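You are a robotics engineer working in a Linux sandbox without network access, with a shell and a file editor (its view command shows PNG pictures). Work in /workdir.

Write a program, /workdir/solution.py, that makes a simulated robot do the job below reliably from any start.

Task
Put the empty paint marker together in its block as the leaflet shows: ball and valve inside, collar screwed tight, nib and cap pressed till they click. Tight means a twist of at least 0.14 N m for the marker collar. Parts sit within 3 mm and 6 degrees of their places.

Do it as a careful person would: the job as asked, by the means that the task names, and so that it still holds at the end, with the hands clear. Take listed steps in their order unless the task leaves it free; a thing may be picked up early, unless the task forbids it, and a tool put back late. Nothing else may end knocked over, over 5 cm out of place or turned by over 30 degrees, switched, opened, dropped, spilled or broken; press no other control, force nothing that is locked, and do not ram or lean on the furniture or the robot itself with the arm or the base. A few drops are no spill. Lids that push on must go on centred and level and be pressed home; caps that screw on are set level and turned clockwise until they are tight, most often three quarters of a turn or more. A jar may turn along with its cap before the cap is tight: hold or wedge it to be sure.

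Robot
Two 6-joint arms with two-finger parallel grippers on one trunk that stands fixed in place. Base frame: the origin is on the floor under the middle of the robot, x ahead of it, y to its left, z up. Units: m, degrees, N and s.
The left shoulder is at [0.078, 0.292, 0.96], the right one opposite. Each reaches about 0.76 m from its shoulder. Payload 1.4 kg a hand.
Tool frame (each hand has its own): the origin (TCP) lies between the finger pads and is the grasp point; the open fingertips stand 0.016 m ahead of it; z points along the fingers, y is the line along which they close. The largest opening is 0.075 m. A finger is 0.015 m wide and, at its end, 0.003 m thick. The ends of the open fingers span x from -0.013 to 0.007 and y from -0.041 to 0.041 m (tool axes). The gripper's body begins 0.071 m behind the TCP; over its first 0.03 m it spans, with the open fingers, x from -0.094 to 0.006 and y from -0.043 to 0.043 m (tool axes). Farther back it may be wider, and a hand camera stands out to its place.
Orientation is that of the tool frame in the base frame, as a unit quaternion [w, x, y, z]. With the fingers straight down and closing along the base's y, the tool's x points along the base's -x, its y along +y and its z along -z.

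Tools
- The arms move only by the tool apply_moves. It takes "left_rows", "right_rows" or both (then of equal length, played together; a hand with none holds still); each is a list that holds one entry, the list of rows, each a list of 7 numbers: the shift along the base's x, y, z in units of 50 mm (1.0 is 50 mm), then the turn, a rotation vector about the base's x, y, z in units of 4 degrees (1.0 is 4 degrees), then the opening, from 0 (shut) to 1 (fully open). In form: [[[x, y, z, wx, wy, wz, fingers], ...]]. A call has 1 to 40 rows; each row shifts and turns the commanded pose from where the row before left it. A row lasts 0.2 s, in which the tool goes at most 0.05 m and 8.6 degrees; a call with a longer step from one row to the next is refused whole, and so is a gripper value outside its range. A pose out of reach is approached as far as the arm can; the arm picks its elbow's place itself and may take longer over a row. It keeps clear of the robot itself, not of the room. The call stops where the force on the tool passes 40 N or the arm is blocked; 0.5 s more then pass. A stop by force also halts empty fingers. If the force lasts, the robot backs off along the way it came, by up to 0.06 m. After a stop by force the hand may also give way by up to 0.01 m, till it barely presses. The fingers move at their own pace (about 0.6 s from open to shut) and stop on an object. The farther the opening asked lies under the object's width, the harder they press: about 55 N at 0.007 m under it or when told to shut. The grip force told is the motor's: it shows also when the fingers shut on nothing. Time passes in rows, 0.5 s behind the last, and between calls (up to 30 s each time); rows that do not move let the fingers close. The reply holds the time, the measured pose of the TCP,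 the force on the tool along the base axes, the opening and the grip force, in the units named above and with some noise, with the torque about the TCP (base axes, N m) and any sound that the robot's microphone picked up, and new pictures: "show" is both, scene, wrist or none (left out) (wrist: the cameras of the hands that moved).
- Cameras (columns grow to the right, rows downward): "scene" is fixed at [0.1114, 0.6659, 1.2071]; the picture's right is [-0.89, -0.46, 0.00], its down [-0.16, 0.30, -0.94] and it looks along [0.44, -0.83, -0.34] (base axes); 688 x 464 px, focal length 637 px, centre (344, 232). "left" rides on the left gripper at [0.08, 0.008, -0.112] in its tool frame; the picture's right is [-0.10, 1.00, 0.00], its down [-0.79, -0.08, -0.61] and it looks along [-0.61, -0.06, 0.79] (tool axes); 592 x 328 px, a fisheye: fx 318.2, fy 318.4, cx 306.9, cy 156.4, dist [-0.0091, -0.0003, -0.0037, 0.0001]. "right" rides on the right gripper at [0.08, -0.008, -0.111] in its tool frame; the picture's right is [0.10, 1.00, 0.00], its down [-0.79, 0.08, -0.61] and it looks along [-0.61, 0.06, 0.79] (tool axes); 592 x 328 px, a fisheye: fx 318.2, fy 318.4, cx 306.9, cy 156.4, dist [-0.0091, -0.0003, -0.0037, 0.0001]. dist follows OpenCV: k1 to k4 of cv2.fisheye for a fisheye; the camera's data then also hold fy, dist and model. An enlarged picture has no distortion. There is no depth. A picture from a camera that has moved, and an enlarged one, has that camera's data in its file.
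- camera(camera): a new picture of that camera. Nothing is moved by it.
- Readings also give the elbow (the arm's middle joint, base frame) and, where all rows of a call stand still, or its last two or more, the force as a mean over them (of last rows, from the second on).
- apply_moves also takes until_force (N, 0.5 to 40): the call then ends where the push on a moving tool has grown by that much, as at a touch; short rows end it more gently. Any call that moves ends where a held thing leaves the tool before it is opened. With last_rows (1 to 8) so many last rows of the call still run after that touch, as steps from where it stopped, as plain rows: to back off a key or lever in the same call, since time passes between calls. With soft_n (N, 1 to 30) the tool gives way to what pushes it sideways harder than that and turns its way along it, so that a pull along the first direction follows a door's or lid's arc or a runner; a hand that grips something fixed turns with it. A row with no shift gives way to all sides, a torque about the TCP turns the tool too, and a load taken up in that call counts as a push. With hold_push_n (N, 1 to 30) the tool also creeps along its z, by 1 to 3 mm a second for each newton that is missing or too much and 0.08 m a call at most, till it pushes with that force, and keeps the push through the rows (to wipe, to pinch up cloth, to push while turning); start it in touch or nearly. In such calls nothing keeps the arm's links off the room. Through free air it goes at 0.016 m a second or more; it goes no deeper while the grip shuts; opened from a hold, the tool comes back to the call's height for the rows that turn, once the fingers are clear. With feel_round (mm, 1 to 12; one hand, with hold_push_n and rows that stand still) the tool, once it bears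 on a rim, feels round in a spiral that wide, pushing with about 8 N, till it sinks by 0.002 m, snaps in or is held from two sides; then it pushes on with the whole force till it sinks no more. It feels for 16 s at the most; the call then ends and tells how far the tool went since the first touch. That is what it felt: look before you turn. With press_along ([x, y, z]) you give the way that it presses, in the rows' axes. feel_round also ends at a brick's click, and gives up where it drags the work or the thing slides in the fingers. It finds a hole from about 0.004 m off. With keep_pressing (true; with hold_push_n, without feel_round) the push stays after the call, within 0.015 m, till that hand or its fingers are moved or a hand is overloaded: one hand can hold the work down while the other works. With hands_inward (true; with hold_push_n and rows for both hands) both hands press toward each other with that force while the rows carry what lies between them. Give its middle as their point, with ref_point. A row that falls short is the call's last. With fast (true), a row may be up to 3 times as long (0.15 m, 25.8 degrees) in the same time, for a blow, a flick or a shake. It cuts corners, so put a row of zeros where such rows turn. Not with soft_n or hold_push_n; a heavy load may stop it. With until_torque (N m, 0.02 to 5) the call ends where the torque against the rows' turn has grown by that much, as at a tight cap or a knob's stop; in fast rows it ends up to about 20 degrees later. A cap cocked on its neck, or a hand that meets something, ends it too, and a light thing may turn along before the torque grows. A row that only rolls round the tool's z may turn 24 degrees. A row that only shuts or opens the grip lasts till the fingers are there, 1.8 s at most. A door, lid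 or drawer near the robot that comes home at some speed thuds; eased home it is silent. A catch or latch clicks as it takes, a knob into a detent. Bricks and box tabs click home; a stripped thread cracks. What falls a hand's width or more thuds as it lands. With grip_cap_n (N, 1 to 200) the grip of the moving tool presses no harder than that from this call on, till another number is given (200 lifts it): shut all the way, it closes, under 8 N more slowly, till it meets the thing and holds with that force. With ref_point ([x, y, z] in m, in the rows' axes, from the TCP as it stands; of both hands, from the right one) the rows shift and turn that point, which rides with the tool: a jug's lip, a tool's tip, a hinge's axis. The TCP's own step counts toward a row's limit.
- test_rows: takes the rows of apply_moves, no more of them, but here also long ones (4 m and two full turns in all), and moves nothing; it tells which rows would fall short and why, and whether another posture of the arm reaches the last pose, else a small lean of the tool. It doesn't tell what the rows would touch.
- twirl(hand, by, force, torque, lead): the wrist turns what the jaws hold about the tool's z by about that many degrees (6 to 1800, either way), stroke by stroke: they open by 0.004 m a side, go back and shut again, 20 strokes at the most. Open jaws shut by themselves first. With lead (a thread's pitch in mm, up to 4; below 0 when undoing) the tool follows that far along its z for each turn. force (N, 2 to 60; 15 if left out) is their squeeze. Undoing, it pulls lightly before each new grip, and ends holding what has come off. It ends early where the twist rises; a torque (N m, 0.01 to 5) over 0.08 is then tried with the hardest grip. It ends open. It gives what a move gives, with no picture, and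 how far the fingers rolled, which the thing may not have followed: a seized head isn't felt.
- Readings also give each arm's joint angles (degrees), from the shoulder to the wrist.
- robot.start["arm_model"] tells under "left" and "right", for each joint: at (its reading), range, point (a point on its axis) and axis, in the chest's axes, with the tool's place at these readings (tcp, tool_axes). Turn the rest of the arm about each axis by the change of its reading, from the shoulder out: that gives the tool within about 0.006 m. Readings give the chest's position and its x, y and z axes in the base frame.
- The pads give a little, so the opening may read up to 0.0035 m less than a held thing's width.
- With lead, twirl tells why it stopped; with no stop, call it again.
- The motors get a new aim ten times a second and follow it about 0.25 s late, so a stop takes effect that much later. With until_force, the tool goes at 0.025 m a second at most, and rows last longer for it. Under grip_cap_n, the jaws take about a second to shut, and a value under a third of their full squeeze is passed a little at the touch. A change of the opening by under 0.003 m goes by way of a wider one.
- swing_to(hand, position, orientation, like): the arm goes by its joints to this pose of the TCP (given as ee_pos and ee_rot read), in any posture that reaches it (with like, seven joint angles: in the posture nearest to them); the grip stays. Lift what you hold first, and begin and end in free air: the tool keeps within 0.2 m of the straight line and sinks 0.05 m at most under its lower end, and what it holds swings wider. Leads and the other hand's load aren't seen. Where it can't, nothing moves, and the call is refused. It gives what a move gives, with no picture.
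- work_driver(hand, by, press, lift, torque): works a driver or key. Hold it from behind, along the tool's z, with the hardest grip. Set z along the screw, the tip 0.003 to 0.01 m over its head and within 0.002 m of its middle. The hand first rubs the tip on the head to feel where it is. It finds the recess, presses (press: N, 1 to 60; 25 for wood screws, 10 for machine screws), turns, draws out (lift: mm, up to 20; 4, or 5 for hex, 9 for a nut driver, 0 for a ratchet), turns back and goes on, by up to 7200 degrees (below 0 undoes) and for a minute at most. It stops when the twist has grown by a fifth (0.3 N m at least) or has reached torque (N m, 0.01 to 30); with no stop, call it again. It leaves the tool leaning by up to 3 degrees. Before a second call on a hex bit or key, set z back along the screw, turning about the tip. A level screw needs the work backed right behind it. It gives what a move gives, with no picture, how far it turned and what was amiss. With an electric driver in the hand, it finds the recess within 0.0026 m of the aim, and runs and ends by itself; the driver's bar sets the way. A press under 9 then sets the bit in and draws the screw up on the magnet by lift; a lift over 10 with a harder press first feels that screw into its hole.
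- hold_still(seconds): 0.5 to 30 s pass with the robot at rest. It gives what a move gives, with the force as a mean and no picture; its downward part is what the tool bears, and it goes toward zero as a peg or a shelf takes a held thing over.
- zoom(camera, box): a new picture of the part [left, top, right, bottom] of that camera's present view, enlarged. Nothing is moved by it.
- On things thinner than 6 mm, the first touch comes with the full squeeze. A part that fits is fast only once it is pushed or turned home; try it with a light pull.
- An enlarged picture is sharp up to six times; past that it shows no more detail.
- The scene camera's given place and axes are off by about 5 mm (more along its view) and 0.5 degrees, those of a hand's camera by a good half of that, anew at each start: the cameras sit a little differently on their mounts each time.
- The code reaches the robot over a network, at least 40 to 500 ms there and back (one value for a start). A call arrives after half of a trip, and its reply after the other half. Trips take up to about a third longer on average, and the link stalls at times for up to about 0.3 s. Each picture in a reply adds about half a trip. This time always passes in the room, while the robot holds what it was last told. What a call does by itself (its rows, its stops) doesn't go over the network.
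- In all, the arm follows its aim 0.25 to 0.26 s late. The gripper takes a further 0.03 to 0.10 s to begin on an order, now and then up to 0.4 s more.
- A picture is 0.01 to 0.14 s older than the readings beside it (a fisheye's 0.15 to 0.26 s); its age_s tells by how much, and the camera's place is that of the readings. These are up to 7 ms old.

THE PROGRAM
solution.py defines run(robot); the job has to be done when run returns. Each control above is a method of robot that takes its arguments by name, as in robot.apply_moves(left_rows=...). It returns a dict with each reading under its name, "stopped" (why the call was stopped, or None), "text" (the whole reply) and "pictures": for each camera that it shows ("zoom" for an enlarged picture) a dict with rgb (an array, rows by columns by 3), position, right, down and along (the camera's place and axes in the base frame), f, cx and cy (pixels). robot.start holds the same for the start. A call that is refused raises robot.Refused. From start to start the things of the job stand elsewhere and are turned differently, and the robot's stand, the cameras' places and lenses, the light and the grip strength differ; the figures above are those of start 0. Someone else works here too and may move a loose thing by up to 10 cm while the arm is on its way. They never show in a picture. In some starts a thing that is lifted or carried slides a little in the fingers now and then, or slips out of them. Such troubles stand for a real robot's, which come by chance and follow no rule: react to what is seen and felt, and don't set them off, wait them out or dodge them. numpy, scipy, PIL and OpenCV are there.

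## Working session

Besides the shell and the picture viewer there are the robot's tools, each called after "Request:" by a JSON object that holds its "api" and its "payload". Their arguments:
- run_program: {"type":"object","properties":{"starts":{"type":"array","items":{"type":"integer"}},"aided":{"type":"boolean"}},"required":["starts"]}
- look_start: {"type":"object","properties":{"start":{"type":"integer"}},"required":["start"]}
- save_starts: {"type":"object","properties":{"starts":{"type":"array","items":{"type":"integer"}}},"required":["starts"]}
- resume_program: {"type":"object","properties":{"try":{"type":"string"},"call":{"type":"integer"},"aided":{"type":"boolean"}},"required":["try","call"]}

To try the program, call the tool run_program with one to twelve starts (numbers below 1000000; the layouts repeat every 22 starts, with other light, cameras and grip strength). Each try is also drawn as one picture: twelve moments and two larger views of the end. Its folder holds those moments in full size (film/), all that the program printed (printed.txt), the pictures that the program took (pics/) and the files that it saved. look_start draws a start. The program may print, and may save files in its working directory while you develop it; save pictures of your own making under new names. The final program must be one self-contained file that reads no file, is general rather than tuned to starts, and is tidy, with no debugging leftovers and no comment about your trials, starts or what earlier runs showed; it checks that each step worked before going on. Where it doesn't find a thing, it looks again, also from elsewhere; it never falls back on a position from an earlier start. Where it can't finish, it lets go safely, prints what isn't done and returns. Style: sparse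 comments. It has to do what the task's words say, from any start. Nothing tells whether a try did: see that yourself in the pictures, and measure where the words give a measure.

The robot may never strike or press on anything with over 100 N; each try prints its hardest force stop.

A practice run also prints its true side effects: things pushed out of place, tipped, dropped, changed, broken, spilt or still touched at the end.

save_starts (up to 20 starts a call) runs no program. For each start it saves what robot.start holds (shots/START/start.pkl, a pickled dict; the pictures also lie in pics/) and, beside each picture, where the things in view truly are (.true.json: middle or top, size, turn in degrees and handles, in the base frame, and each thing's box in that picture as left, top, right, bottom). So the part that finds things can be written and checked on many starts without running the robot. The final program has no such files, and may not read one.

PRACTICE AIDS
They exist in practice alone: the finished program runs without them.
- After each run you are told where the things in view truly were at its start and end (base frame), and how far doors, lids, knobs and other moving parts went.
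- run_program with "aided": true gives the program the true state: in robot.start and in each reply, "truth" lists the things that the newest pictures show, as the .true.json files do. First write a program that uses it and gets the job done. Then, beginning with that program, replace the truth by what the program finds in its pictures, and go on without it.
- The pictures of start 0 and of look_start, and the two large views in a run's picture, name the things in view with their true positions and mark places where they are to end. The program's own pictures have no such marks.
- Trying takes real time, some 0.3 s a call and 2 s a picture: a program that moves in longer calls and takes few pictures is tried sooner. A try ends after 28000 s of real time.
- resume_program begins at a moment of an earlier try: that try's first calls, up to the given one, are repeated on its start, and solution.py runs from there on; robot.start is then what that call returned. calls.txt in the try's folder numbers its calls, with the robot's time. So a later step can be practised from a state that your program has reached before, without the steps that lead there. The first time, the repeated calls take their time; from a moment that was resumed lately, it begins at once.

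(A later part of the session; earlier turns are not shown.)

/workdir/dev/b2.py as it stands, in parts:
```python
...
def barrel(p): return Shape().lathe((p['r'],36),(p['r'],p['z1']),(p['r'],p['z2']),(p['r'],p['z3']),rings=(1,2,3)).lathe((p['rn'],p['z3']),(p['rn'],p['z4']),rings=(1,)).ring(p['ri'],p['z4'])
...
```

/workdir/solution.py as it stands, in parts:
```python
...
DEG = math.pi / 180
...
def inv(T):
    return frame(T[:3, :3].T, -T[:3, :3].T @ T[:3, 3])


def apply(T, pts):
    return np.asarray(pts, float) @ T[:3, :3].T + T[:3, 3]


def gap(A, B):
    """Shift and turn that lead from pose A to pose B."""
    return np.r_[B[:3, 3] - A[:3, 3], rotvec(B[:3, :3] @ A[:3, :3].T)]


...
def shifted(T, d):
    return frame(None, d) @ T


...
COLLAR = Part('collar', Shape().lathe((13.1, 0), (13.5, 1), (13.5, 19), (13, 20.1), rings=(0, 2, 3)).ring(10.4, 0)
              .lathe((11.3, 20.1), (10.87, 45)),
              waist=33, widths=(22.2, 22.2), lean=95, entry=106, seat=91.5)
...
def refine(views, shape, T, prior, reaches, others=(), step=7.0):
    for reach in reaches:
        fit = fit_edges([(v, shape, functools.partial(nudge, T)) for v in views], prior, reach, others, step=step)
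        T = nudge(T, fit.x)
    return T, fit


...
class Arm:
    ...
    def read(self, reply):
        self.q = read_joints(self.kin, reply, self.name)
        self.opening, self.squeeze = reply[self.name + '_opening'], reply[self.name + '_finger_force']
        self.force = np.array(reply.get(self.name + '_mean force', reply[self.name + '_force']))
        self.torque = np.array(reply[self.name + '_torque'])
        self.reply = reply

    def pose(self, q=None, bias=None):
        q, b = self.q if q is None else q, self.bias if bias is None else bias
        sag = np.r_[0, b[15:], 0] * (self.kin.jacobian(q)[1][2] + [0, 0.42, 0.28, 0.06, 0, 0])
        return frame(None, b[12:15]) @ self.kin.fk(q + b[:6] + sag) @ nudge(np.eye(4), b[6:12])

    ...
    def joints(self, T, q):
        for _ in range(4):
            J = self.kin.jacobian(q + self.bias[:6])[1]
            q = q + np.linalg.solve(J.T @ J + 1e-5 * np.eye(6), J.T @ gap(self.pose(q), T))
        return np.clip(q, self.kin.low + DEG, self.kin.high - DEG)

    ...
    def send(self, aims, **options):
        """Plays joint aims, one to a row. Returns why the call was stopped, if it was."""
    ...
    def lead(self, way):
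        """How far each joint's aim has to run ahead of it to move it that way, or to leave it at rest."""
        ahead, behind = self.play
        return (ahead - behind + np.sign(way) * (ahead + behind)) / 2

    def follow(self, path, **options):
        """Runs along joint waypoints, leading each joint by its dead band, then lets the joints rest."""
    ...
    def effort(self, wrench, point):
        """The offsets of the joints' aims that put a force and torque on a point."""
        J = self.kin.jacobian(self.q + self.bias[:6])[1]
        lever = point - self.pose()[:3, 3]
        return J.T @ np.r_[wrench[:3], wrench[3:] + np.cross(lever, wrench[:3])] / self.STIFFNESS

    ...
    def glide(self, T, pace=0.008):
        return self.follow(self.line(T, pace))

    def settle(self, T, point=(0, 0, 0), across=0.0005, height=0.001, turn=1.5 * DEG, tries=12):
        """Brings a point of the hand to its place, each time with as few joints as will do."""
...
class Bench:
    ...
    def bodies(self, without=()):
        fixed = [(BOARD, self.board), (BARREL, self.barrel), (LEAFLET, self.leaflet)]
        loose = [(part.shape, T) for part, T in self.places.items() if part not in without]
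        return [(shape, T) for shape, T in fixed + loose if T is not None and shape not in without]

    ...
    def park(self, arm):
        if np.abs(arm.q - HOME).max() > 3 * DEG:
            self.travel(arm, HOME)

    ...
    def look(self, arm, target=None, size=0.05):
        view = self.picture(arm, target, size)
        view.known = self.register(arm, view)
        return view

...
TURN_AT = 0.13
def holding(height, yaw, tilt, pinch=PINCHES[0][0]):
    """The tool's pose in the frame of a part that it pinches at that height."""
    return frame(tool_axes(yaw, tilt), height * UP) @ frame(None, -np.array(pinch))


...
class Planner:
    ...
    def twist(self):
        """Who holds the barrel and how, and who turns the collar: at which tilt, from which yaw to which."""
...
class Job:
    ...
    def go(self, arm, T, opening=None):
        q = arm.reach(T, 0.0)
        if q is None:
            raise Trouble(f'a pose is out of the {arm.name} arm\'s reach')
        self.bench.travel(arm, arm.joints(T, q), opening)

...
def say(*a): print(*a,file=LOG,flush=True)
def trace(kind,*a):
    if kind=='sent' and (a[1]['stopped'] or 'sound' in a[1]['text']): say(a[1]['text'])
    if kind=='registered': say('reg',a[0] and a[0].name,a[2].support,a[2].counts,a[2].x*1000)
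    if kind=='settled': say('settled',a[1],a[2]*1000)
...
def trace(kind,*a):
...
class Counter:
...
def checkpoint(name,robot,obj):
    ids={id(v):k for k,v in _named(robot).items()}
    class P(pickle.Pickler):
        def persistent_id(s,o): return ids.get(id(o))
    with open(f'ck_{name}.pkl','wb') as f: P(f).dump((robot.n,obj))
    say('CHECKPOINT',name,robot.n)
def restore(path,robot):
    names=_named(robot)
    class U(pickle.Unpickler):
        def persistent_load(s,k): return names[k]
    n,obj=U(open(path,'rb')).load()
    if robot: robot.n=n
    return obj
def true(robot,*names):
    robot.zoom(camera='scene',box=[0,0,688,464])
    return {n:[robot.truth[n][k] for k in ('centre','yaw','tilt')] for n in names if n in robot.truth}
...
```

View /workdir/dev/m1.png

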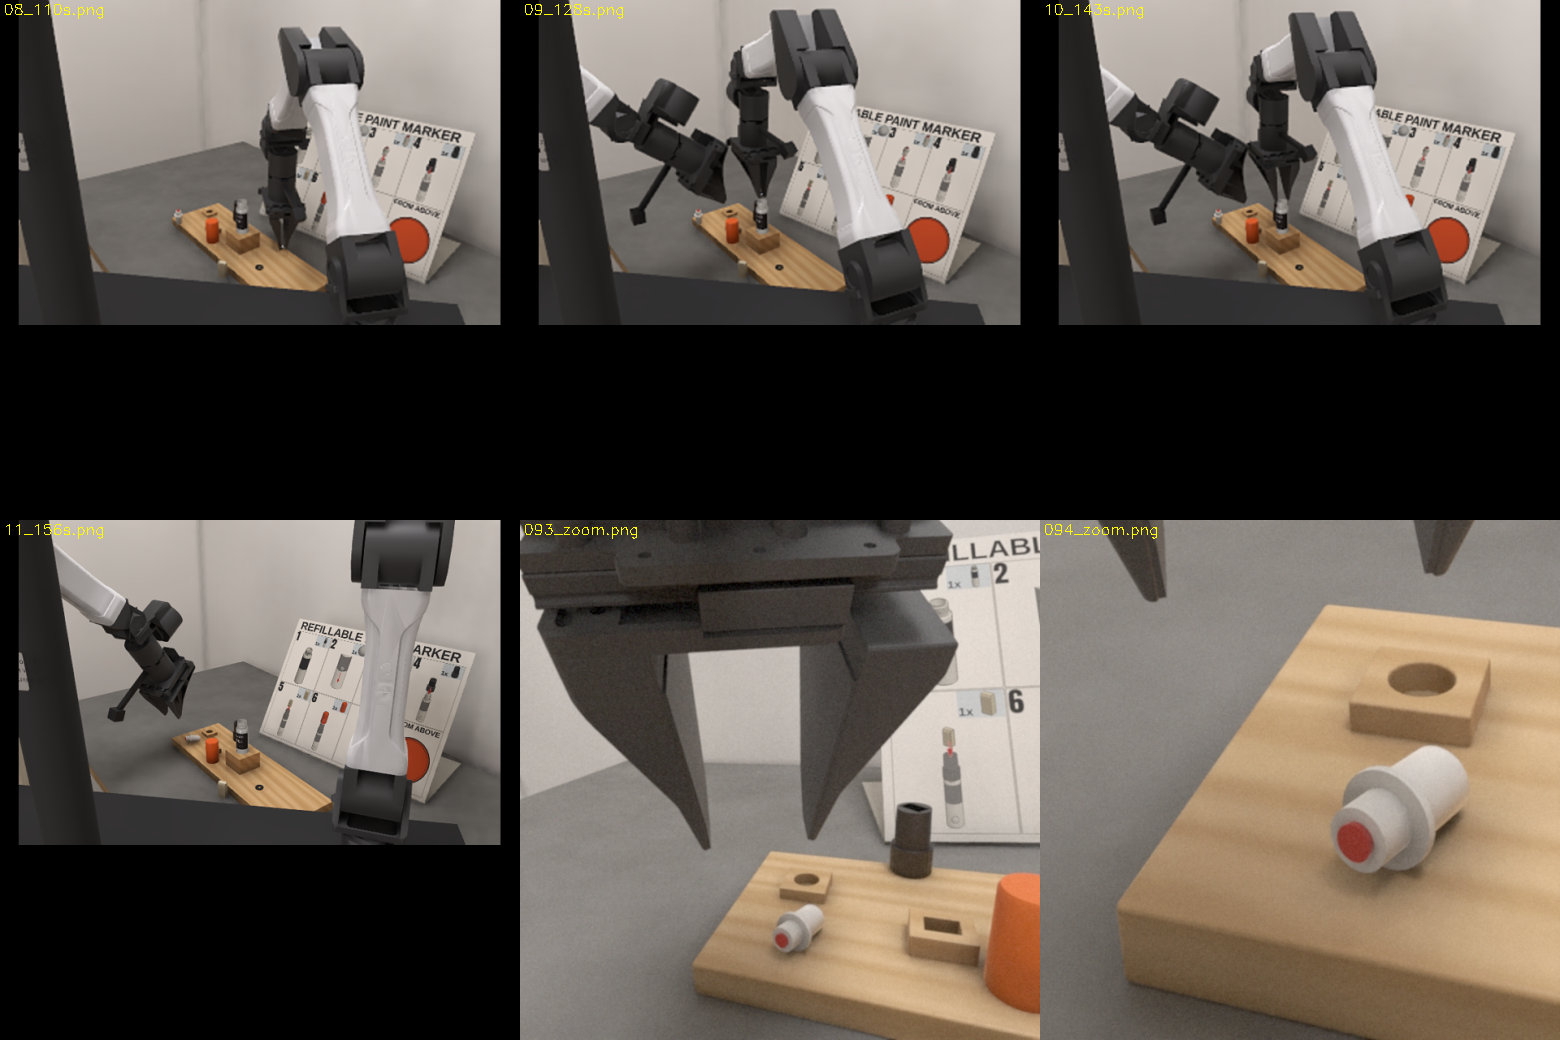

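```bash
cd /workdir && cat > dev/e9.py <<'E'
def run(robot):
    robot=Counter(robot); J=restore('/workdir/runs/016_start1/ck_collar.pkl',robot); b=J.bench
    h,grip,a,tilt,y0,y1=J.planner.twist(); say(h.name,grip,tilt/DEG,y0/DEG,y1/DEG)
    b.park(a)
    T=b.barrel@grip; spot=apply(b.barrel,[0,0,.11])
    J.go(h,shifted(T,-.045*T[:3,2]),.042); b.look(h); h.glide(shifted(T,-.015*T[:3,2]),.005); b.look(h); h.glide(T,.003); b.look(h)
    h.settle(T,(0,0,.0105),.0007,.003); h.grip(0,45); say(h.opening,h.squeeze,h.force)
    def at(y,dz=0): return b.barrel@holding(TURN_AT+dz,y,tilt)
    def see(tag):
        views=[]
        for e in (a,h): b.look(e); views.append(b.look(e,spot,.05))
        T,fit=refine(views,COLLAR.shape,b.places[COLLAR],[.001,.001,.003,.03,.03,1e-4],(.004,.001),b.bodies()); b.places[COLLAR]=T
        trace('fitted',tag,views,COLLAR.shape,T,T,fit)
        say('collar',(inv(b.board)@T)[:3,3]*1000,T[:2,2]*57,true(robot,'collar','barrel'))
    def arc(d0,d1,step):
        path=[a.q]
        for d in np.linspace(d0,d1,int(abs(d1-d0)/step/DEG)+2)[1:]: path.append(a.joints(at(d),path[-1]))
        return path[1:]
    J.go(a,at(y0,.04),.036); b.look(a); a.glide(at(y0)); 
    for stroke in range(8):
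        if stroke: a.follow(arc(now,y0,6))
        now=y0; see('start')
        a.settle(at(y0),(0,0,.009),.0008,.002)
        checkpoint(f's{stroke}',robot,(J,h,grip,a,tilt,y0,y1))
        a.grip(0,12); say('grip',a.opening,a.squeeze); hard=0
        while now>y1+DEG:
            path=arc(now,now-10*DEG,2.5); way=path[-1]-path[0]; now-=10*DEG
            push=a.effort(np.array([0,0,-3,0,0,0.]),spot)
            a.send([q+a.lead(way)+push for q in path+path[-1:]])
            say('turn',stroke,round((y0-now)/DEG),gap(at(now),a.pose())*[1e3,1e3,1e3,57,57,57],a.force,a.torque,h.force,h.torque)
            if a.torque[2]>.3: hard+=1
            if hard>1: break
        a.send([a.q]); a.grip(.036)
        if hard>1: break
    see('end')
E
cat dev/{kin,vis,shapes,find,arm,bench,plan,job,dbg,e9}.py > solution.py
```

```text
(no output)
```

Request:
{"api": "resume_program", "payload": {"try": "016_start1", "call": 169, "aided": true}}

```text
start 1: the program ran to its end; ended at 574 s after 189 calls; force stops 0; side effects: jm barrel is still touched; picture: runs/017_start1/film.png
truly, at the start (base frame, m): mixing ball middle [0.541, -0.152, 0.763], turned -167.0 degrees; marker valve middle [0.554, -0.002, 0.775], turned -96.0 degrees; marker collar middle [0.489, -0.114, 0.78], turned 100.0 degrees; felt nib middle [0.529, 0.082, 0.775], turned -86.0 degrees; jumbo marker cap middle [0.453, 0.168, 0.782], turned 101.0 degrees; empty marker barrel middle [0.51, 0.04, 0.81], turned -90.0 degrees; marker filling board middle [0.51, 0.04, 0.767], turned -90.0 degrees
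truly, at the end (base frame, m): marker collar middle [0.512, 0.039, 0.873], turned -26.0 degrees; felt nib middle [0.53, 0.082, 0.775], turned -86.0 degrees; jumbo marker cap middle [0.454, 0.168, 0.782], turned 101.0 degrees; empty marker barrel middle [0.512, 0.04, 0.81], turned -91.0 degrees; marker filling board middle [0.511, 0.04, 0.767], turned -90.0 degrees; paint marker leaflet middle [0.77, 0.161, 0.873], turned -102.0 degrees
```

```bash
cd /workdir; for d in runs/017*; do echo == $d; grep -v "^reg" $d/log.txt | cut -c1-230; done
```

```text
== runs/017_start1
twist cost 3.547630623645393
right [[-0.46 -0.21 -0.86  0.01]
 [-0.1   0.98 -0.18  0.  ]
 [ 0.88  0.   -0.47  0.08]
 [ 0.    0.    0.    1.  ]] 45.0 99.91588653701679 -10.084113462983206
settled 2 [-0.03  0.53 -1.17  0.28 -6.45  0.54]
0.0241 41.7 [-2.34 -0.53  0.14]
fit 1 start [0. 0. 0. 0. 0. 0.] [0.87 0.29] [257.  13.]
collar [-0.51  1.89 98.58] [ 0.16 -0.06] {'collar': [[0.511, 0.04, 0.879], 126.0, 0], 'barrel': [[0.511, 0.04, 0.811], -91.0, 0]}
settled 1 [-0.23  0.04 -0.44 -4.01 -0.84 -0.68]
CHECKPOINT s0 189
grip 0.021 12.2
turn 0 10 [ 0.36  2.4  -1.18  0.21 -0.27  0.75] [ 2.6 -2.6  3.5] [-0.05 -0.05  0.1 ] [-2.  -1.   0.4] [ 0.13  0.02 -0.01]
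turn 0 20 [ 0.3   2.62 -1.33  0.18 -0.12  0.65] [ 2.  -2.6  3.7] [-0.07 -0.01  0.09] [-2.1 -0.8 -0.5] [0.18 0.   0.  ]
turn 0 30 [-0.07  2.8  -1.6   0.13 -0.03  0.48] [ 2.2 -0.7  4.1] [-0.07 -0.05  0.05] [-3.1 -1.3 -0.3] [ 0.12  0.   -0.05]
turn 0 40 [-0.22  2.85 -1.56  0.1  -0.16  0.59] [ 3.2 -1.6  3.9] [-0.03  0.07  0.11] [-2.7 -1.2  0.4] [ 0.1  -0.04 -0.03]
turn 0 50 [ 0.01  3.3  -2.28  0.44  0.28  0.56] [-4.1  2.2  3. ] [-0.05 -0.13  0.12] [-2.7 -0.3  0.1] [ 0.05 -0.04 -0.02]
turn 0 60 [-0.28  3.68 -2.44  0.51  0.21  0.8 ] [-3.1  0.9  2. ] [-0.04  0.02  0.09] [-3.  -1.6  1.2] [ 0.   -0.08 -0.02]
turn 0 70 [-0.28  3.76 -2.63  0.62  0.19  0.76] [-2.7  2.1  2.8] [-0.03  0.03  0.09] [-2.2 -1.5  0.2] [-0.05 -0.06 -0.04]
turn 0 80 [-0.13  4.1  -2.28  0.88  0.24  0.7 ] [-3.9  1.8  2.4] [ 0.02 -0.03  0.09] [-3.1 -1.1  0.4] [-0.01 -0.05  0.01]
turn 0 90 [-0.29  4.43 -2.2   0.51  0.13  0.91] [-4.   1.1  1.2] [0.07 0.01 0.07] [-3.1 -0.9 -0.3] [-0.01 -0.12 -0.03]
turn 0 100 [ 0.07  4.7  -2.08  1.01  0.15  0.5 ] [-5.1  1.3  1.9] [0.01 0.02 0.04] [-1.5 -1.3 -1.1] [-0.05 -0.05 -0.03]
turn 0 110 [-0.55  4.51 -2.16  1.05  0.06  0.85] [-5.6  1.2  1.8] [0.05 0.06 0.01] [-2.3 -0.5  0.5] [ 0.   -0.09  0.01]
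fit 2 start [0. 0. 0. 0. 0. 0.] [0.88 0.53] [258.  17.]
collar [-0.51  1.6  98.18] [ 0.11 -0.06] {'collar': [[0.511, 0.04, 0.878], 17.0, 0], 'barrel': [[0.511, 0.04, 0.81], -91.0, 0]}
settled 1 [-0.07  0.67 -1.21  0.09  8.11  6.41]
CHECKPOINT s1 210
grip 0.0213 13.8
turn 1 10 [ 0.34  2.27 -0.16  0.11 -0.49  0.64] [ 1.8 -1.6  4.1] [-0.07 -0.08  0.05] [-1.6 -1.3  0.9] [ 0.14  0.07 -0.04]
turn 1 20 [ 0.4   2.57 -0.34  0.05 -0.44  0.47] [ 2.1 -1.5  4. ] [-0.06  0.02  0.05] [-1.4 -0.3  0.2] [ 0.16  0.02 -0.04]
turn 1 30 [ 0.27  2.7  -0.47  0.07 -0.18  0.61] [ 0.6 -0.8  4.6] [-0.07 -0.06  0.08] [-1.5 -0.3  0.5] [ 0.15  0.04 -0.02]
turn 1 40 [ 0.38  2.87 -0.54  0.11 -0.04  0.7 ] [ 1.7 -0.5  4.3] [-0.08  0.07  0.08] [-2.2 -1.3  0.1] [ 0.17  0.07 -0.05]
turn 1 50 [ 0.28  3.18 -1.38  0.38  0.27  0.53] [-3.4  3.1  2.8] [-0.05 -0.03  0.1 ] [-1.9 -0.5  0.1] [0.06 0.02 0.01]
turn 1 60 [ 0.33  3.31 -1.32  0.33  0.23  0.34] [-2.7  1.6  2.9] [-0.03  0.05  0.08] [-2.1 -0.4  0.4] [-0.02 -0.07 -0.06]
turn 1 70 [-0.17  3.   -1.2   0.62  0.32  0.73] [-3.4  1.8  2.9] [-0.05  0.04  0.09] [-1.9 -0.5  0.3] [ 0.06 -0.08 -0.02]
turn 1 80 [ 0.24  3.75 -1.41  0.56  0.36  0.85] [-5.2  1.7  2.4] [ 0.04 -0.02  0.11] [-1.4 -0.7  0. ] [-0.02 -0.05 -0.03]
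turn 1 90 [-0.25  4.04 -1.38  0.54  0.05  0.87] [-3.2  2.   1.9] [0.04 0.06 0.1 ] [-1.7 -1.   0.5] [ 0.   -0.08  0.02]
turn 1 100 [-0.4   3.78 -1.37  0.83  0.1   0.76] [-4.8  1.1  1.8] [0.07 0.04 0.1 ] [-1.8 -0.6  0.4] [-0.06 -0.08 -0.05]
turn 1 110 [-0.18  3.93 -0.99  1.11  0.2   0.82] [-5.4  1.7  0.5] [0.09 0.05 0.04] [-1.7 -1.1  0.3] [-0.06 -0.08 -0.05]
fit 3 start [0. 0. 0. 0. 0. 0.] [0.86 0.82] [258.  19.]
collar [-0.55  1.26 97.23] [ 0.54 -0.3 ] {'collar': [[0.511, 0.04, 0.877], -91.0, 0], 'barrel': [[0.511, 0.04, 0.81], -91.0, 0]}
settled 1 [ 0.08  0.62 -1.43  2.08  6.8  -2.52]
CHECKPOINT s2 231
grip 0.021 13.0
turn 2 10 [ 0.76  1.6   0.02  0.46 -0.27  0.97] [ 1.1 -1.3  4.2] [-0.15 -0.04  0.08] [-0.8 -1.3  0.7] [ 0.27  0.12 -0.02]
turn 2 20 [ 0.83  1.88 -0.04  0.29 -0.37  0.6 ] [ 1.6 -1.3  4.6] [-0.02  0.05  0.11] [-1.2 -1.  -0.8] [ 0.1   0.   -0.06]
turn 2 30 [ 0.64  1.83 -0.28  0.24 -0.28  0.67] [ 1.5 -0.5  4.7] [-0.07 -0.04  0.06] [-0.9 -0.4  0.7] [ 0.19  0.03 -0.06]
turn 2 40 [ 0.98  2.39 -0.32  0.14 -0.08  0.64] [ 0.6 -1.1  4.3] [-0.01 -0.02  0.08] [-1.6 -1.   0.2] [ 0.11  0.09 -0.01]
turn 2 50 [ 0.16  1.73 -1.07  0.39  0.23  1.08] [-4.7  2.5  3. ] [-0.09  0.02  0.09] [-0.4 -0.8  0.4] [ 0.11 -0.01 -0.05]
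turn 2 60 [ 0.23  2.42 -1.26  0.4   0.18  0.67] [-4.5  1.5  1.7] [-0.09 -0.01  0.08] [-1.5 -1.2  0.1] [ 0.05  0.01 -0.06]
turn 2 70 [ 0.41  2.91 -1.32  0.45  0.31  0.72] [-5.   2.   2.6] [-0.07 -0.08  0.1 ] [-0.9 -2.   0. ] [ 0.09  0.02 -0.06]
turn 2 80 [ 0.51  3.19 -1.14  0.44  0.39  0.87] [-4.3  1.5  3.8] [ 0.01 -0.02  0.09] [-2.1 -1.4  0. ] [-0.05 -0.06 -0.01]
turn 2 90 [ 0.18  3.26 -1.07  0.74  0.3   0.82] [-4.5  1.3  2. ] [0.06 0.06 0.07] [-1.9 -1.   0. ] [-0.07 -0.11 -0.05]
turn 2 100 [-0.    3.48 -1.24  0.76  0.25  1.04] [-4.8  0.9  2. ] [0.16 0.04 0.07] [-1.2 -1.  -0.2] [-0.09 -0.1  -0.02]
turn 2 110 [ 0.04  3.9  -0.98  0.74  0.18  0.71] [-6.  -0.1  1.2] [0.15 0.11 0.09] [-1.6 -0.7 -0.3] [-0.18 -0.1  -0.06]
fit 4 start [0. 0. 0. 0. 0. 0.] [0.88 0.34] [257.  18.]
collar [-0.41  2.23 96.48] [ 0.25 -0.5 ] {'collar': [[0.511, 0.04, 0.877], 158.0, 1], 'barrel': [[0.511, 0.04, 0.81], -91.0, 1]}
settled 2 [-0.46  0.62 -0.05 -1.29  1.19 -4.38]
CHECKPOINT s3 253
grip 0.021 12.1
turn 3 10 [ 1.18  1.68 -1.51  0.4  -0.31  0.6 ] [ 1.7 -0.7  3.6] [ 0.01 -0.01  0.1 ] [-0.6 -0.2  0.2] [ 0.1   0.04 -0.01]
turn 3 20 [ 1.41  1.64 -1.45  0.55  0.14  0.57] [ 2.  -0.6  3.7] [-0.02 -0.01  0.12] [-1.2 -1.2  0.1] [ 0.11  0.09 -0.04]
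turn 3 30 [ 0.82  1.6  -1.83  0.45 -0.32  0.76] [ 2.2 -1.1  4.1] [-0.08  0.04  0.08] [-1.2 -0.9  0.5] [ 0.04  0.02 -0.02]
turn 3 40 [ 0.92  1.76 -1.82  0.36 -0.15  0.64] [ 2.1 -1.7  4.7] [-0.05  0.    0.07] [ 0.2 -1.5  0.7] [ 0.08  0.   -0.04]
turn 3 50 [ 0.87  1.97 -2.71  0.68  0.28  0.69] [-3.4  2.4  2.7] [-0.03 -0.06  0.09] [-1.5 -1.4  1.6] [ 0.02 -0.06 -0.02]
turn 3 60 [ 0.56  2.27 -2.67  0.68  0.25  0.77] [-4.1  0.9  2.6] [-0.02 -0.06  0.08] [-1.1 -0.7  0.4] [-0.02 -0.03 -0.04]
turn 3 70 [ 0.33  2.11 -2.62  0.58  0.12  1.01] [-4.2  2.6  2.4] [-0.04  0.03  0.06] [-1.2 -0.2  0.5] [ 0.04 -0.02 -0.04]
turn 3 80 [ 0.54  2.4  -2.66  0.97  0.35  0.75] [-4.1  1.8  2.3] [-0.03 -0.05  0.08] [-1.  -0.9  0.3] [ 0.03 -0.02 -0.02]
turn 3 90 [ 0.71  3.13 -2.66  1.01  0.45  0.86] [-5.   1.8  1.5] [ 0.05 -0.04  0.07] [-0.8 -1.1 -0.1] [-0.06 -0.07 -0.03]
turn 3 100 [ 0.68  3.4  -2.25  0.98  0.18  0.94] [-4.1  0.9  1.5] [0.01 0.02 0.05] [-2.3 -0.7  1.4] [-0.07 -0.03 -0.02]
turn 3 110 [ 0.3   3.48 -2.49  1.03  0.19  0.82] [-5.   0.4  2. ] [0.05 0.   0.04] [-1.4 -1.3 -1.3] [-0.07 -0.05 -0.05]
fit 5 start [0. 0. 0. 0. 0. 0.] [0.87 0.37] [257.  16.]
collar [-0.29  2.35 95.64] [ 0.37 -0.51] {'collar': [[0.512, 0.04, 0.876], 50.0, 1], 'barrel': [[0.511, 0.04, 0.81], -91.0, 1]}
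settled 2 [-0.27  0.55 -0.56 -4.1   0.86 -3.36]
CHECKPOINT s4 275
grip 0.0213 14.6
turn 4 10 [ 0.97  1.19 -0.91  0.26 -0.14  1.04] [ 2.3 -1.7  4.9] [-0.15 -0.08  0.1 ] [-1.2 -0.8  0.7] [ 0.19  0.08 -0.02]
turn 4 20 [ 0.76  1.32 -1.    0.19 -0.23  1.01] [ 1.3 -0.9  3.9] [-0.14 -0.06  0.1 ] [-0.5 -1.   0.1] [ 0.19  0.09 -0.02]
turn 4 30 [ 0.85  1.42 -1.21  0.14  0.08  1.08] [1.  0.4 5.1] [-0.07  0.    0.07] [-0.4 -0.2 -1. ] [ 0.15  0.08 -0.03]
turn 4 40 [ 0.73  1.8  -1.15 -0.01 -0.2   0.51] [ 3.1 -0.4  5. ] [-0.02  0.17  0.09] [-1.  -1.6 -0.3] [ 0.09  0.01 -0.04]
turn 4 50 [ 0.46  1.64 -2.12  0.3   0.26  0.81] [-4.6  2.9  2.9] [-0.14 -0.01  0.11] [-1.5 -0.8 -0.6] [ 0.08 -0.03 -0.02]
turn 4 60 [ 0.27  1.58 -1.92  0.48  0.49  0.8 ] [-3.6  2.2  2.9] [-0.11 -0.02  0.06] [-0.9 -1.1  0.3] [ 0.11 -0.05 -0.03]
turn 4 70 [ 0.67  2.37 -2.03  0.51  0.54  0.97] [-4.   1.3  3. ] [-0.07 -0.01  0.08] [-0.9 -0.9 -0.8] [-0.01 -0.03 -0.05]
turn 4 80 [ 0.71  2.74 -1.83  0.56  0.54  0.93] [-4.   1.5  2.7] [ 0.   -0.01  0.12] [-1.3 -1.3  0.2] [-0.05 -0.03 -0.06]
turn 4 90 [ 0.42  2.66 -1.84  0.77  0.62  1.01] [-5.1  2.   2.4] [0.01 0.03 0.08] [-1.5 -2.2  0.3] [ 0.01 -0.05 -0.03]
turn 4 100 [-0.01  3.22 -1.9   0.75  0.23  1.1 ] [-4.2  0.5  2.3] [0.09 0.11 0.09] [-1.3 -1.5  0.3] [-0.1  -0.1  -0.01]
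turn 4 110 [ 0.1   3.53 -1.78  0.94  0.29  0.88] [-4.9  0.8  2.6] [0.13 0.1  0.05] [-1.  -0.7  0.3] [-0.15 -0.14 -0.02]
fit 6 start [0. 0. 0. 0. 0. 0.] [0.88 0.39] [257.  21.]
collar [ 0.56  2.06 94.78] [ 0.3  -0.69] {'collar': [[0.512, 0.039, 0.875], -59.0, 1], 'barrel': [[0.511, 0.04, 0.81], -91.0, 1]}
settled 2 [-0.14 -0.06 -0.37 -5.99 -0.42 -3.71]
CHECKPOINT s5 297
grip 0.0206 12.8
turn 5 10 [ 1.09  1.17 -0.59  0.5  -0.3   0.6 ] [ 1.6 -1.3  4.7] [-0.04  0.06  0.1 ] [-0.1 -1.2  0.2] [0.1  0.04 0.01]
turn 5 20 [ 1.18  1.25 -0.84  0.46  0.    0.73] [ 1.4 -1.8  3.4] [ 0.02 -0.05  0.12] [-1.2 -0.6  0.2] [ 0.09  0.09 -0.03]
turn 5 30 [ 1.09  1.51 -0.93  0.4  -0.05  0.88] [ 1.9 -0.6  5. ] [-0.07  0.03  0.09] [-0.1 -1.5  0.1] [ 0.14  0.06 -0.02]
turn 5 40 [ 0.84  1.63 -1.2   0.31 -0.08  0.95] [ 1.5 -0.6  5.5] [0.   0.09 0.09] [-0.5 -1.3 -0.2] [ 0.07  0.01 -0.05]
turn 5 50 [ 0.72  1.66 -1.76  0.59  0.32  0.8 ] [-3.3  2.7  4.1] [-0.04 -0.08  0.13] [-0.5 -0.4  0.6] [ 0.01  0.   -0.04]
turn 5 60 [ 0.64  1.79 -1.9   0.52  0.25  1.02] [-3.6  1.5  3. ] [0.02 0.02 0.11] [-0.6 -0.6  0.5] [-0.04 -0.03 -0.03]
turn 5 70 [ 0.48  1.84 -1.67  0.58  0.31  0.96] [-3.6  2.1  3. ] [ 0.   -0.01  0.03] [-0.8 -0.3 -0.3] [ 0.03 -0.01 -0.03]
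turn 5 80 [ 0.59  2.49 -1.92  0.6   0.29  1.15] [-4.2  2.2  2.6] [0.01 0.04 0.06] [-1.4 -1.3 -0.2] [-0.02 -0.09 -0.03]
turn 5 90 [ 0.69  2.52 -1.74  0.67  0.26  0.9 ] [-4.5  1.3  1.9] [0.07 0.09 0.09] [-1.  -1.5 -0.3] [-0.08 -0.15 -0.07]
turn 5 100 [-0.03  2.31 -1.73  0.59  0.26  1.22] [-4.2  1.3  2.7] [0.06 0.05 0.03] [-2.4 -0.6 -0.6] [-0.09 -0.1  -0.02]
turn 5 110 [ 0.33  2.68 -1.56  1.19  0.32  0.62] [-6.2  1.7  2.3] [0.05 0.01 0.07] [-2.1 -1.7  0.4] [-0.06 -0.07 -0.02]
fit 7 start [0. 0. 0. 0. 0. 0.] [0.89 0.36] [257.  22.]
collar [ 0.64  2.01 94.02] [ 0.34 -0.77] {'collar': [[0.512, 0.039, 0.874], -168.0, 1], 'barrel': [[0.511, 0.04, 0.81], -91.0, 1]}
settled 1 [ 0.09 -0.39 -0.65 -7.62 -1.33 -2.93]
CHECKPOINT s6 318
grip 0.021 12.8
turn 6 10 [ 1.08  1.33 -0.53  0.43 -0.33  0.8 ] [ 0.8 -1.1  4.7] [ 0.02 -0.03  0.09] [ 0.1  0.4 -0.8] [0.15 0.06 0.  ]
turn 6 20 [ 1.04  1.5  -0.51  0.41 -0.57  0.71] [ 1.8 -1.5  4.2] [-0.05  0.04  0.11] [ 0.2 -0.8  0.3] [0.11 0.05 0.  ]
turn 6 30 [ 0.89  1.54 -0.82  0.46 -0.21  0.82] [ 1.6 -0.8  5.1] [0.   0.04 0.05] [-0.2 -1.  -0.1] [ 0.11  0.02 -0.03]
turn 6 40 [ 0.76  1.63 -0.68  0.56  0.08  0.69] [2.1 0.  4.6] [-0.03  0.06  0.1 ] [-1.4 -1.6 -0.5] [ 0.05  0.05 -0.06]
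turn 6 50 [ 0.63  1.42 -1.5   0.73  0.5   0.73] [-4.   2.2  2.9] [-0.05 -0.06  0.07] [-1.2 -0.9 -0.1] [ 0.04  0.03 -0.04]
turn 6 60 [ 0.53  1.97 -1.61  0.65  0.39  0.82] [-3.8  2.3  2.7] [-0.04 -0.04  0.05] [-1.5 -1.6 -0.4] [ 0.03 -0.03 -0.05]
turn 6 70 [ 0.73  2.16 -1.67  0.64  0.46  0.89] [-3.7  1.9  3.5] [0.02 0.   0.11] [-1.9 -0.9  0.4] [ 0.02 -0.02 -0.04]
turn 6 80 [ 1.04  2.52 -1.55  0.72  0.58  0.8 ] [-4.8  1.6  3. ] [ 0.06 -0.01  0.07] [-1.3 -0.7 -0.3] [-0.02 -0.02  0.01]
turn 6 90 [ 0.64  2.67 -1.56  0.61  0.23  1.  ] [-4.9  1.2  3. ] [0.02 0.04 0.11] [-0.6 -0.6  0.9] [-0.04 -0.08 -0.03]
turn 6 100 [ 0.69  2.73 -1.64  0.54  0.25  1.06] [-4.2  1.3  2. ] [0.03 0.02 0.07] [-1.8 -1.2 -0.7] [-0.07 -0.08 -0.03]
turn 6 110 [ 0.54  3.11 -1.52  0.85  0.11  1.07] [-5.4  1.3  1.8] [0.08 0.04 0.11] [-1.5 -0.7 -0.8] [-0.06 -0.11 -0.03]
fit 8 start [0. 0. 0. 0. 0. 0.] [0.89 0.31] [256.  20.]
collar [ 0.56  2.47 93.28] [ 0.18 -0.91] {'collar': [[0.512, 0.039, 0.874], 83.0, 1], 'barrel': [[0.511, 0.04, 0.81], -91.0, 1]}
settled 1 [ 0.13  0.74  0.9  -0.61 -5.38 -5.61]
CHECKPOINT s7 339
grip 0.021 13.4
turn 7 10 [ 0.99  0.8  -1.7   0.32 -0.34  0.9 ] [ 1.8 -2.4  4.3] [ 0.03 -0.02  0.08] [ 0.1 -0.2  0. ] [0.14 0.05 0.  ]
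turn 7 20 [ 0.72  0.74 -2.02  0.57 -0.32  1.  ] [ 1.4 -0.9  4.5] [-0.05 -0.03  0.1 ] [-1.1 -1.  -0.5] [ 0.13  0.03 -0.03]
turn 7 30 [ 0.88  0.93 -2.06  0.52 -0.24  0.93] [2.  0.  4.3] [-0.04  0.09  0.06] [ 0.3 -1.2 -0.9] [ 0.05 -0.01 -0.02]
turn 7 40 [ 1.06  1.44 -2.13  0.42 -0.04  0.77] [ 0.9 -0.7  3.8] [0.02 0.13 0.07] [-0.8 -0.7  1.3] [-0.01 -0.03 -0.03]
turn 7 50 [ 0.99  1.55 -2.77  0.64  0.44  0.71] [-4.2  3.   2.7] [-0.11 -0.11  0.07] [-1.7 -0.5  0.6] [ 0.02  0.04 -0.04]
turn 7 60 [ 1.07  1.64 -2.77  0.67  0.54  1.03] [-3.6  2.3  2.8] [-0.06 -0.08  0.09] [-0.3 -0.9  0.2] [ 0.01  0.   -0.04]
turn 7 70 [ 0.41  1.37 -2.98  0.72  0.52  1.12] [-3.9  2.6  2.4] [-0.02  0.01  0.08] [-1.4 -1.5 -0.4] [-0.01 -0.04 -0.03]
turn 7 80 [ 0.57  1.68 -2.96  0.7   0.44  0.97] [-4.   0.9  2.7] [0.06 0.03 0.07] [-0.1 -1.  -0.5] [-0.12 -0.08  0.01]
turn 7 90 [ 0.74  2.27 -2.93  0.72  0.4   1.14] [-4.7  2.   2.3] [0.   0.04 0.07] [-2.  -1.1  0.7] [-0.08 -0.07 -0.07]
turn 7 100 [ 0.68  2.22 -2.58  0.94  0.39  0.94] [-5.1  1.1  1.6] [-0.02  0.02  0.07] [-1.  -1.1  0.3] [-0.01 -0.04 -0.05]
turn 7 110 [ 0.33  2.2  -2.82  1.03  0.27  1.18] [-5.5  1.2  2.2] [0.14 0.08 0.04] [-1.5 -1.6  0.5] [-0.15 -0.09 -0.01]
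fit 9 end [0. 0. 0. 0. 0. 0.] [0.88 0.82] [258. 224.]
collar [ 1.01  1.19 92.81] [ 0.48 -0.81] {'collar': [[0.512, 0.039, 0.873], -26.0, 1], 'barrel': [[0.512, 0.04, 0.81], -91.0, 1]}
```

```bash
cd /workdir && tail -n1 runs/017_start1/calls.txt; python - <<'E'
s=open('dev/e9.py').read()
a=s.index("    def at(y"); b=s.index("    J.go(a,at(y0,.04)")
open('dev/e10.py','w').write('''def run(robot):
    robot=Counter(robot); J,h,grip,a,tilt,y0,y1=restore('/workdir/runs/017_start1/ck_s7.pkl',robot); b=J.bench; spot=apply(b.barrel,[0,0,.11])
'''+s[a:b]+'''
    for stroke in range(4):
        if stroke: a.follow(arc(now,y0,6)); a.settle(at(y0),(0,0,.009),.0008,.002)
        now=y0
        a.grip(0,8); say('grip',a.opening,a.squeeze); hard=0
        while now>y1+DEG:
            path=arc(now,now-10*DEG,2.5); way=path[-1]-path[0]; now-=10*DEG
            a.send([q+a.lead(way) for q in path+path[-1:]])
            lag=gap(at(now),a.pose())[5]*57
            if stroke: say('turn',stroke,round((y0-now)/DEG),round(lag,1),a.torque[2],h.torque[2],true(robot,'collar','barrel') if hard else '')
            if a.torque[2]>.17 or hard: hard+=1
            if hard>2: break
        a.send([a.q]); a.grip(.036)
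        if hard>2: break
    a.follow(arc(now,y0-30*DEG,6)); now=y0-30*DEG; see('end'); a.settle(at(now),(0,0,.009),.0008,.002)
    checkpoint('snug',robot,(J,h,grip,a,tilt,y0,y1))
    a.grip(0,50); h.grip(0,200); q=a.q; P=a.pose(); H=h.pose()
    for d in range(1,22):
        path=arc(now,now-DEG,.5); way=path[-1]-path[0]; now-=DEG
        a.send([q+a.lead(way) for q in path+path[-1:]*2])
        say(d,round(gap(P,a.pose())[5]*57,1),round(gap(H,h.pose())[5]*57,1),a.torque[2],h.torque[2],[v[1] for v in true(robot,'collar','barrel').values()] if d%3==0 else '')
    say(a.reply['text'])
''')
E
cat dev/{kin,vis,shapes,find,arm,bench,plan,job,dbg,e10}.py > solution.py
```

```text
358 573.9 s zoom
```

Request:
{"api": "resume_program", "payload": {"try": "017_start1", "call": 339, "aided": true}}

```text
start 1: the program ran to its end; ended at 711 s after 105 calls; force stops 0; side effects: jm barrel is still touched; jm collar is still touched; picture: runs/018_start1/film.png
truly, at the start (base frame, m): mixing ball middle [0.541, -0.152, 0.763], turned -167.0 degrees; marker valve middle [0.554, -0.002, 0.775], turned -96.0 degrees; marker collar middle [0.489, -0.114, 0.78], turned 100.0 degrees; felt nib middle [0.529, 0.082, 0.775], turned -86.0 degrees; jumbo marker cap middle [0.453, 0.168, 0.782], turned 101.0 degrees; empty marker barrel middle [0.51, 0.04, 0.81], turned -90.0 degrees; marker filling board middle [0.51, 0.04, 0.767], turned -90.0 degrees
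truly, at the end (base frame, m): marker valve middle [0.514, 0.039, 0.858], turned -148.0 degrees; marker collar middle [0.513, 0.039, 0.871], turned 124.0 degrees; felt nib middle [0.53, 0.082, 0.775], turned -86.0 degrees; jumbo marker cap middle [0.454, 0.168, 0.782], turned 101.0 degrees; empty marker barrel middle [0.512, 0.04, 0.81], turned -93.0 degrees; marker filling board middle [0.511, 0.04, 0.767], turned -90.0 degrees; paint marker leaflet middle [0.77, 0.161, 0.873], turned -102.0 degrees
```

```bash
cd /workdir; for d in runs/018*; do echo == $d; grep -v "^reg" $d/log.txt | cut -c1-230; done
```

```text
== runs/018_start1
grip 0.021 6.7
settled 1 [  0.24  -0.32   1.19 -13.39  -0.5   -7.42]
grip 0.021 4.9
turn 1 10 0.7 0.08 -0.01 
turn 1 20 1.0 0.09 -0.05 
turn 1 30 1.0 0.11 -0.03 
turn 1 40 0.9 0.09 0.0 
turn 1 50 1.0 0.03 -0.01 
turn 1 60 0.5 0.06 -0.06 
turn 1 70 1.3 0.09 -0.01 
turn 1 80 1.1 0.1 -0.04 
turn 1 90 1.1 0.08 -0.02 
turn 1 100 1.1 0.1 -0.04 
turn 1 110 1.0 0.07 -0.04 
settled 2 [ 0.32  0.45 -1.03 -8.03  1.32 -3.48]
grip 0.021 10.6
turn 2 10 1.0 0.11 0.01 
turn 2 20 1.0 0.07 -0.06 
turn 2 30 0.9 0.12 -0.05 
turn 2 40 1.0 0.08 -0.04 
turn 2 50 1.2 0.09 -0.05 
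turn 2 60 1.2 0.07 -0.01 
turn 2 70 1.3 0.1 -0.05 
turn 2 80 1.3 0.11 -0.09 
turn 2 90 1.6 0.17 -0.17 
turn 2 100 1.1 0.15 -0.08 
turn 2 110 0.8 0.1 -0.06 
settled 3 [-0.41  0.19 -0.25 -8.2   6.72 -7.42]
grip 0.0213 11.0
turn 3 10 1.0 0.17 -0.1 
turn 3 20 1.4 0.15 -0.1 
turn 3 30 1.4 0.19 -0.14 
turn 3 40 1.3 0.13 -0.09 {'collar': [[0.513, 0.039, 0.871], 140.0, 1], 'barrel': [[0.512, 0.04, 0.81], -92.0, 1]}
turn 3 50 1.1 0.14 -0.04 {'collar': [[0.512, 0.039, 0.871], 140.0, 1], 'barrel': [[0.512, 0.04, 0.81], -92.0, 1]}
fit 1 end [0. 0. 0. 0. 0. 0.] [0.72 0.74] [255. 112.]
collar [ 1.05  1.4  91.47] [ 0.41 -0.46] {'collar': [[0.512, 0.039, 0.871], 140.0, 1], 'barrel': [[0.512, 0.04, 0.81], -92.0, 1]}
settled 8 [-0.26 -0.6   1.8  -1.98 -4.44 -3.82]
CHECKPOINT snug 414
1 -0.3 -0.0 0.16 -0.09 
2 -0.7 -0.0 0.22 -0.15 
3 -1.6 -0.0 0.25 -0.15 [138.0, -92.0]
4 -2.4 -0.0 0.23 -0.17 
5 -3.6 -0.0 0.22 -0.16 
6 -4.5 -0.0 0.25 -0.2 [135.0, -92.0]
7 -5.3 -0.0 0.29 -0.2 
8 -6.1 -0.0 0.29 -0.18 
9 -7.4 -0.1 0.29 -0.24 [133.0, -92.0]
10 -8.1 -0.1 0.27 -0.2 
11 -9.0 -0.1 0.28 -0.22 
12 -9.8 -0.2 0.34 -0.24 [130.0, -92.0]
13 -11.0 -0.2 0.29 -0.2 
14 -11.8 -0.2 0.35 -0.22 
15 -12.9 -0.3 0.28 -0.22 [127.0, -92.0]
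16 -13.7 -0.3 0.32 -0.24 
17 -14.7 -0.2 0.28 -0.27 
18 -15.6 -0.2 0.31 -0.25 [125.0, -92.0]
19 -16.3 -0.3 0.43 -0.34 
20 -16.6 -0.3 0.58 -0.46 
21 -17.5 -0.3 0.58 -0.47 [124.0, -93.0]
clock: 710.8
left_ee_pos: [0.5083, 0.0459, 0.8913]
left_ee_rot: [0.35, 0.3, 0.877, -0.136]
left_force: [-2.8, 0.5, 0.1]
left_mean force: [-2.96, 0.65, -0.09]
left_torque: [0.05, 0.01, 0.58]
left_opening: 0.0203
left_finger_force: 52.8
left_joint angles: [27.2, 29.3, 0.0, 96.7, 10.6, 81.0, -7.0]
left_elbow: [0.1932, 0.232, 1.1899]
right_ee_pos: [0.5054, 0.0345, 0.8482]
right_ee_rot: [-0.396, 0.513, 0.67, 0.361]
right_force: [0.0, -0.2, 0.5]
right_mean force: [-0.06, -0.17, 0.78]
right_torque: [-0.09, -0.01, -0.47]
right_opening: 0.0241
right_finger_force: 52.1
right_joint angles: [19.4, 66.0, 0.0, 65.8, 29.5, 26.7, 106.0]
right_elbow: [0.3061, -0.213, 1.068]
left joints allow a turn about the tool's z of: [110.0, -130.0]
chest position: [-0.0002, 0.0001, 0.96]
chest axes: [[1.0, 0.0, 0.0], [0.0, 1.0, 0.0], [0.0, 0.0, 1.0]]
```

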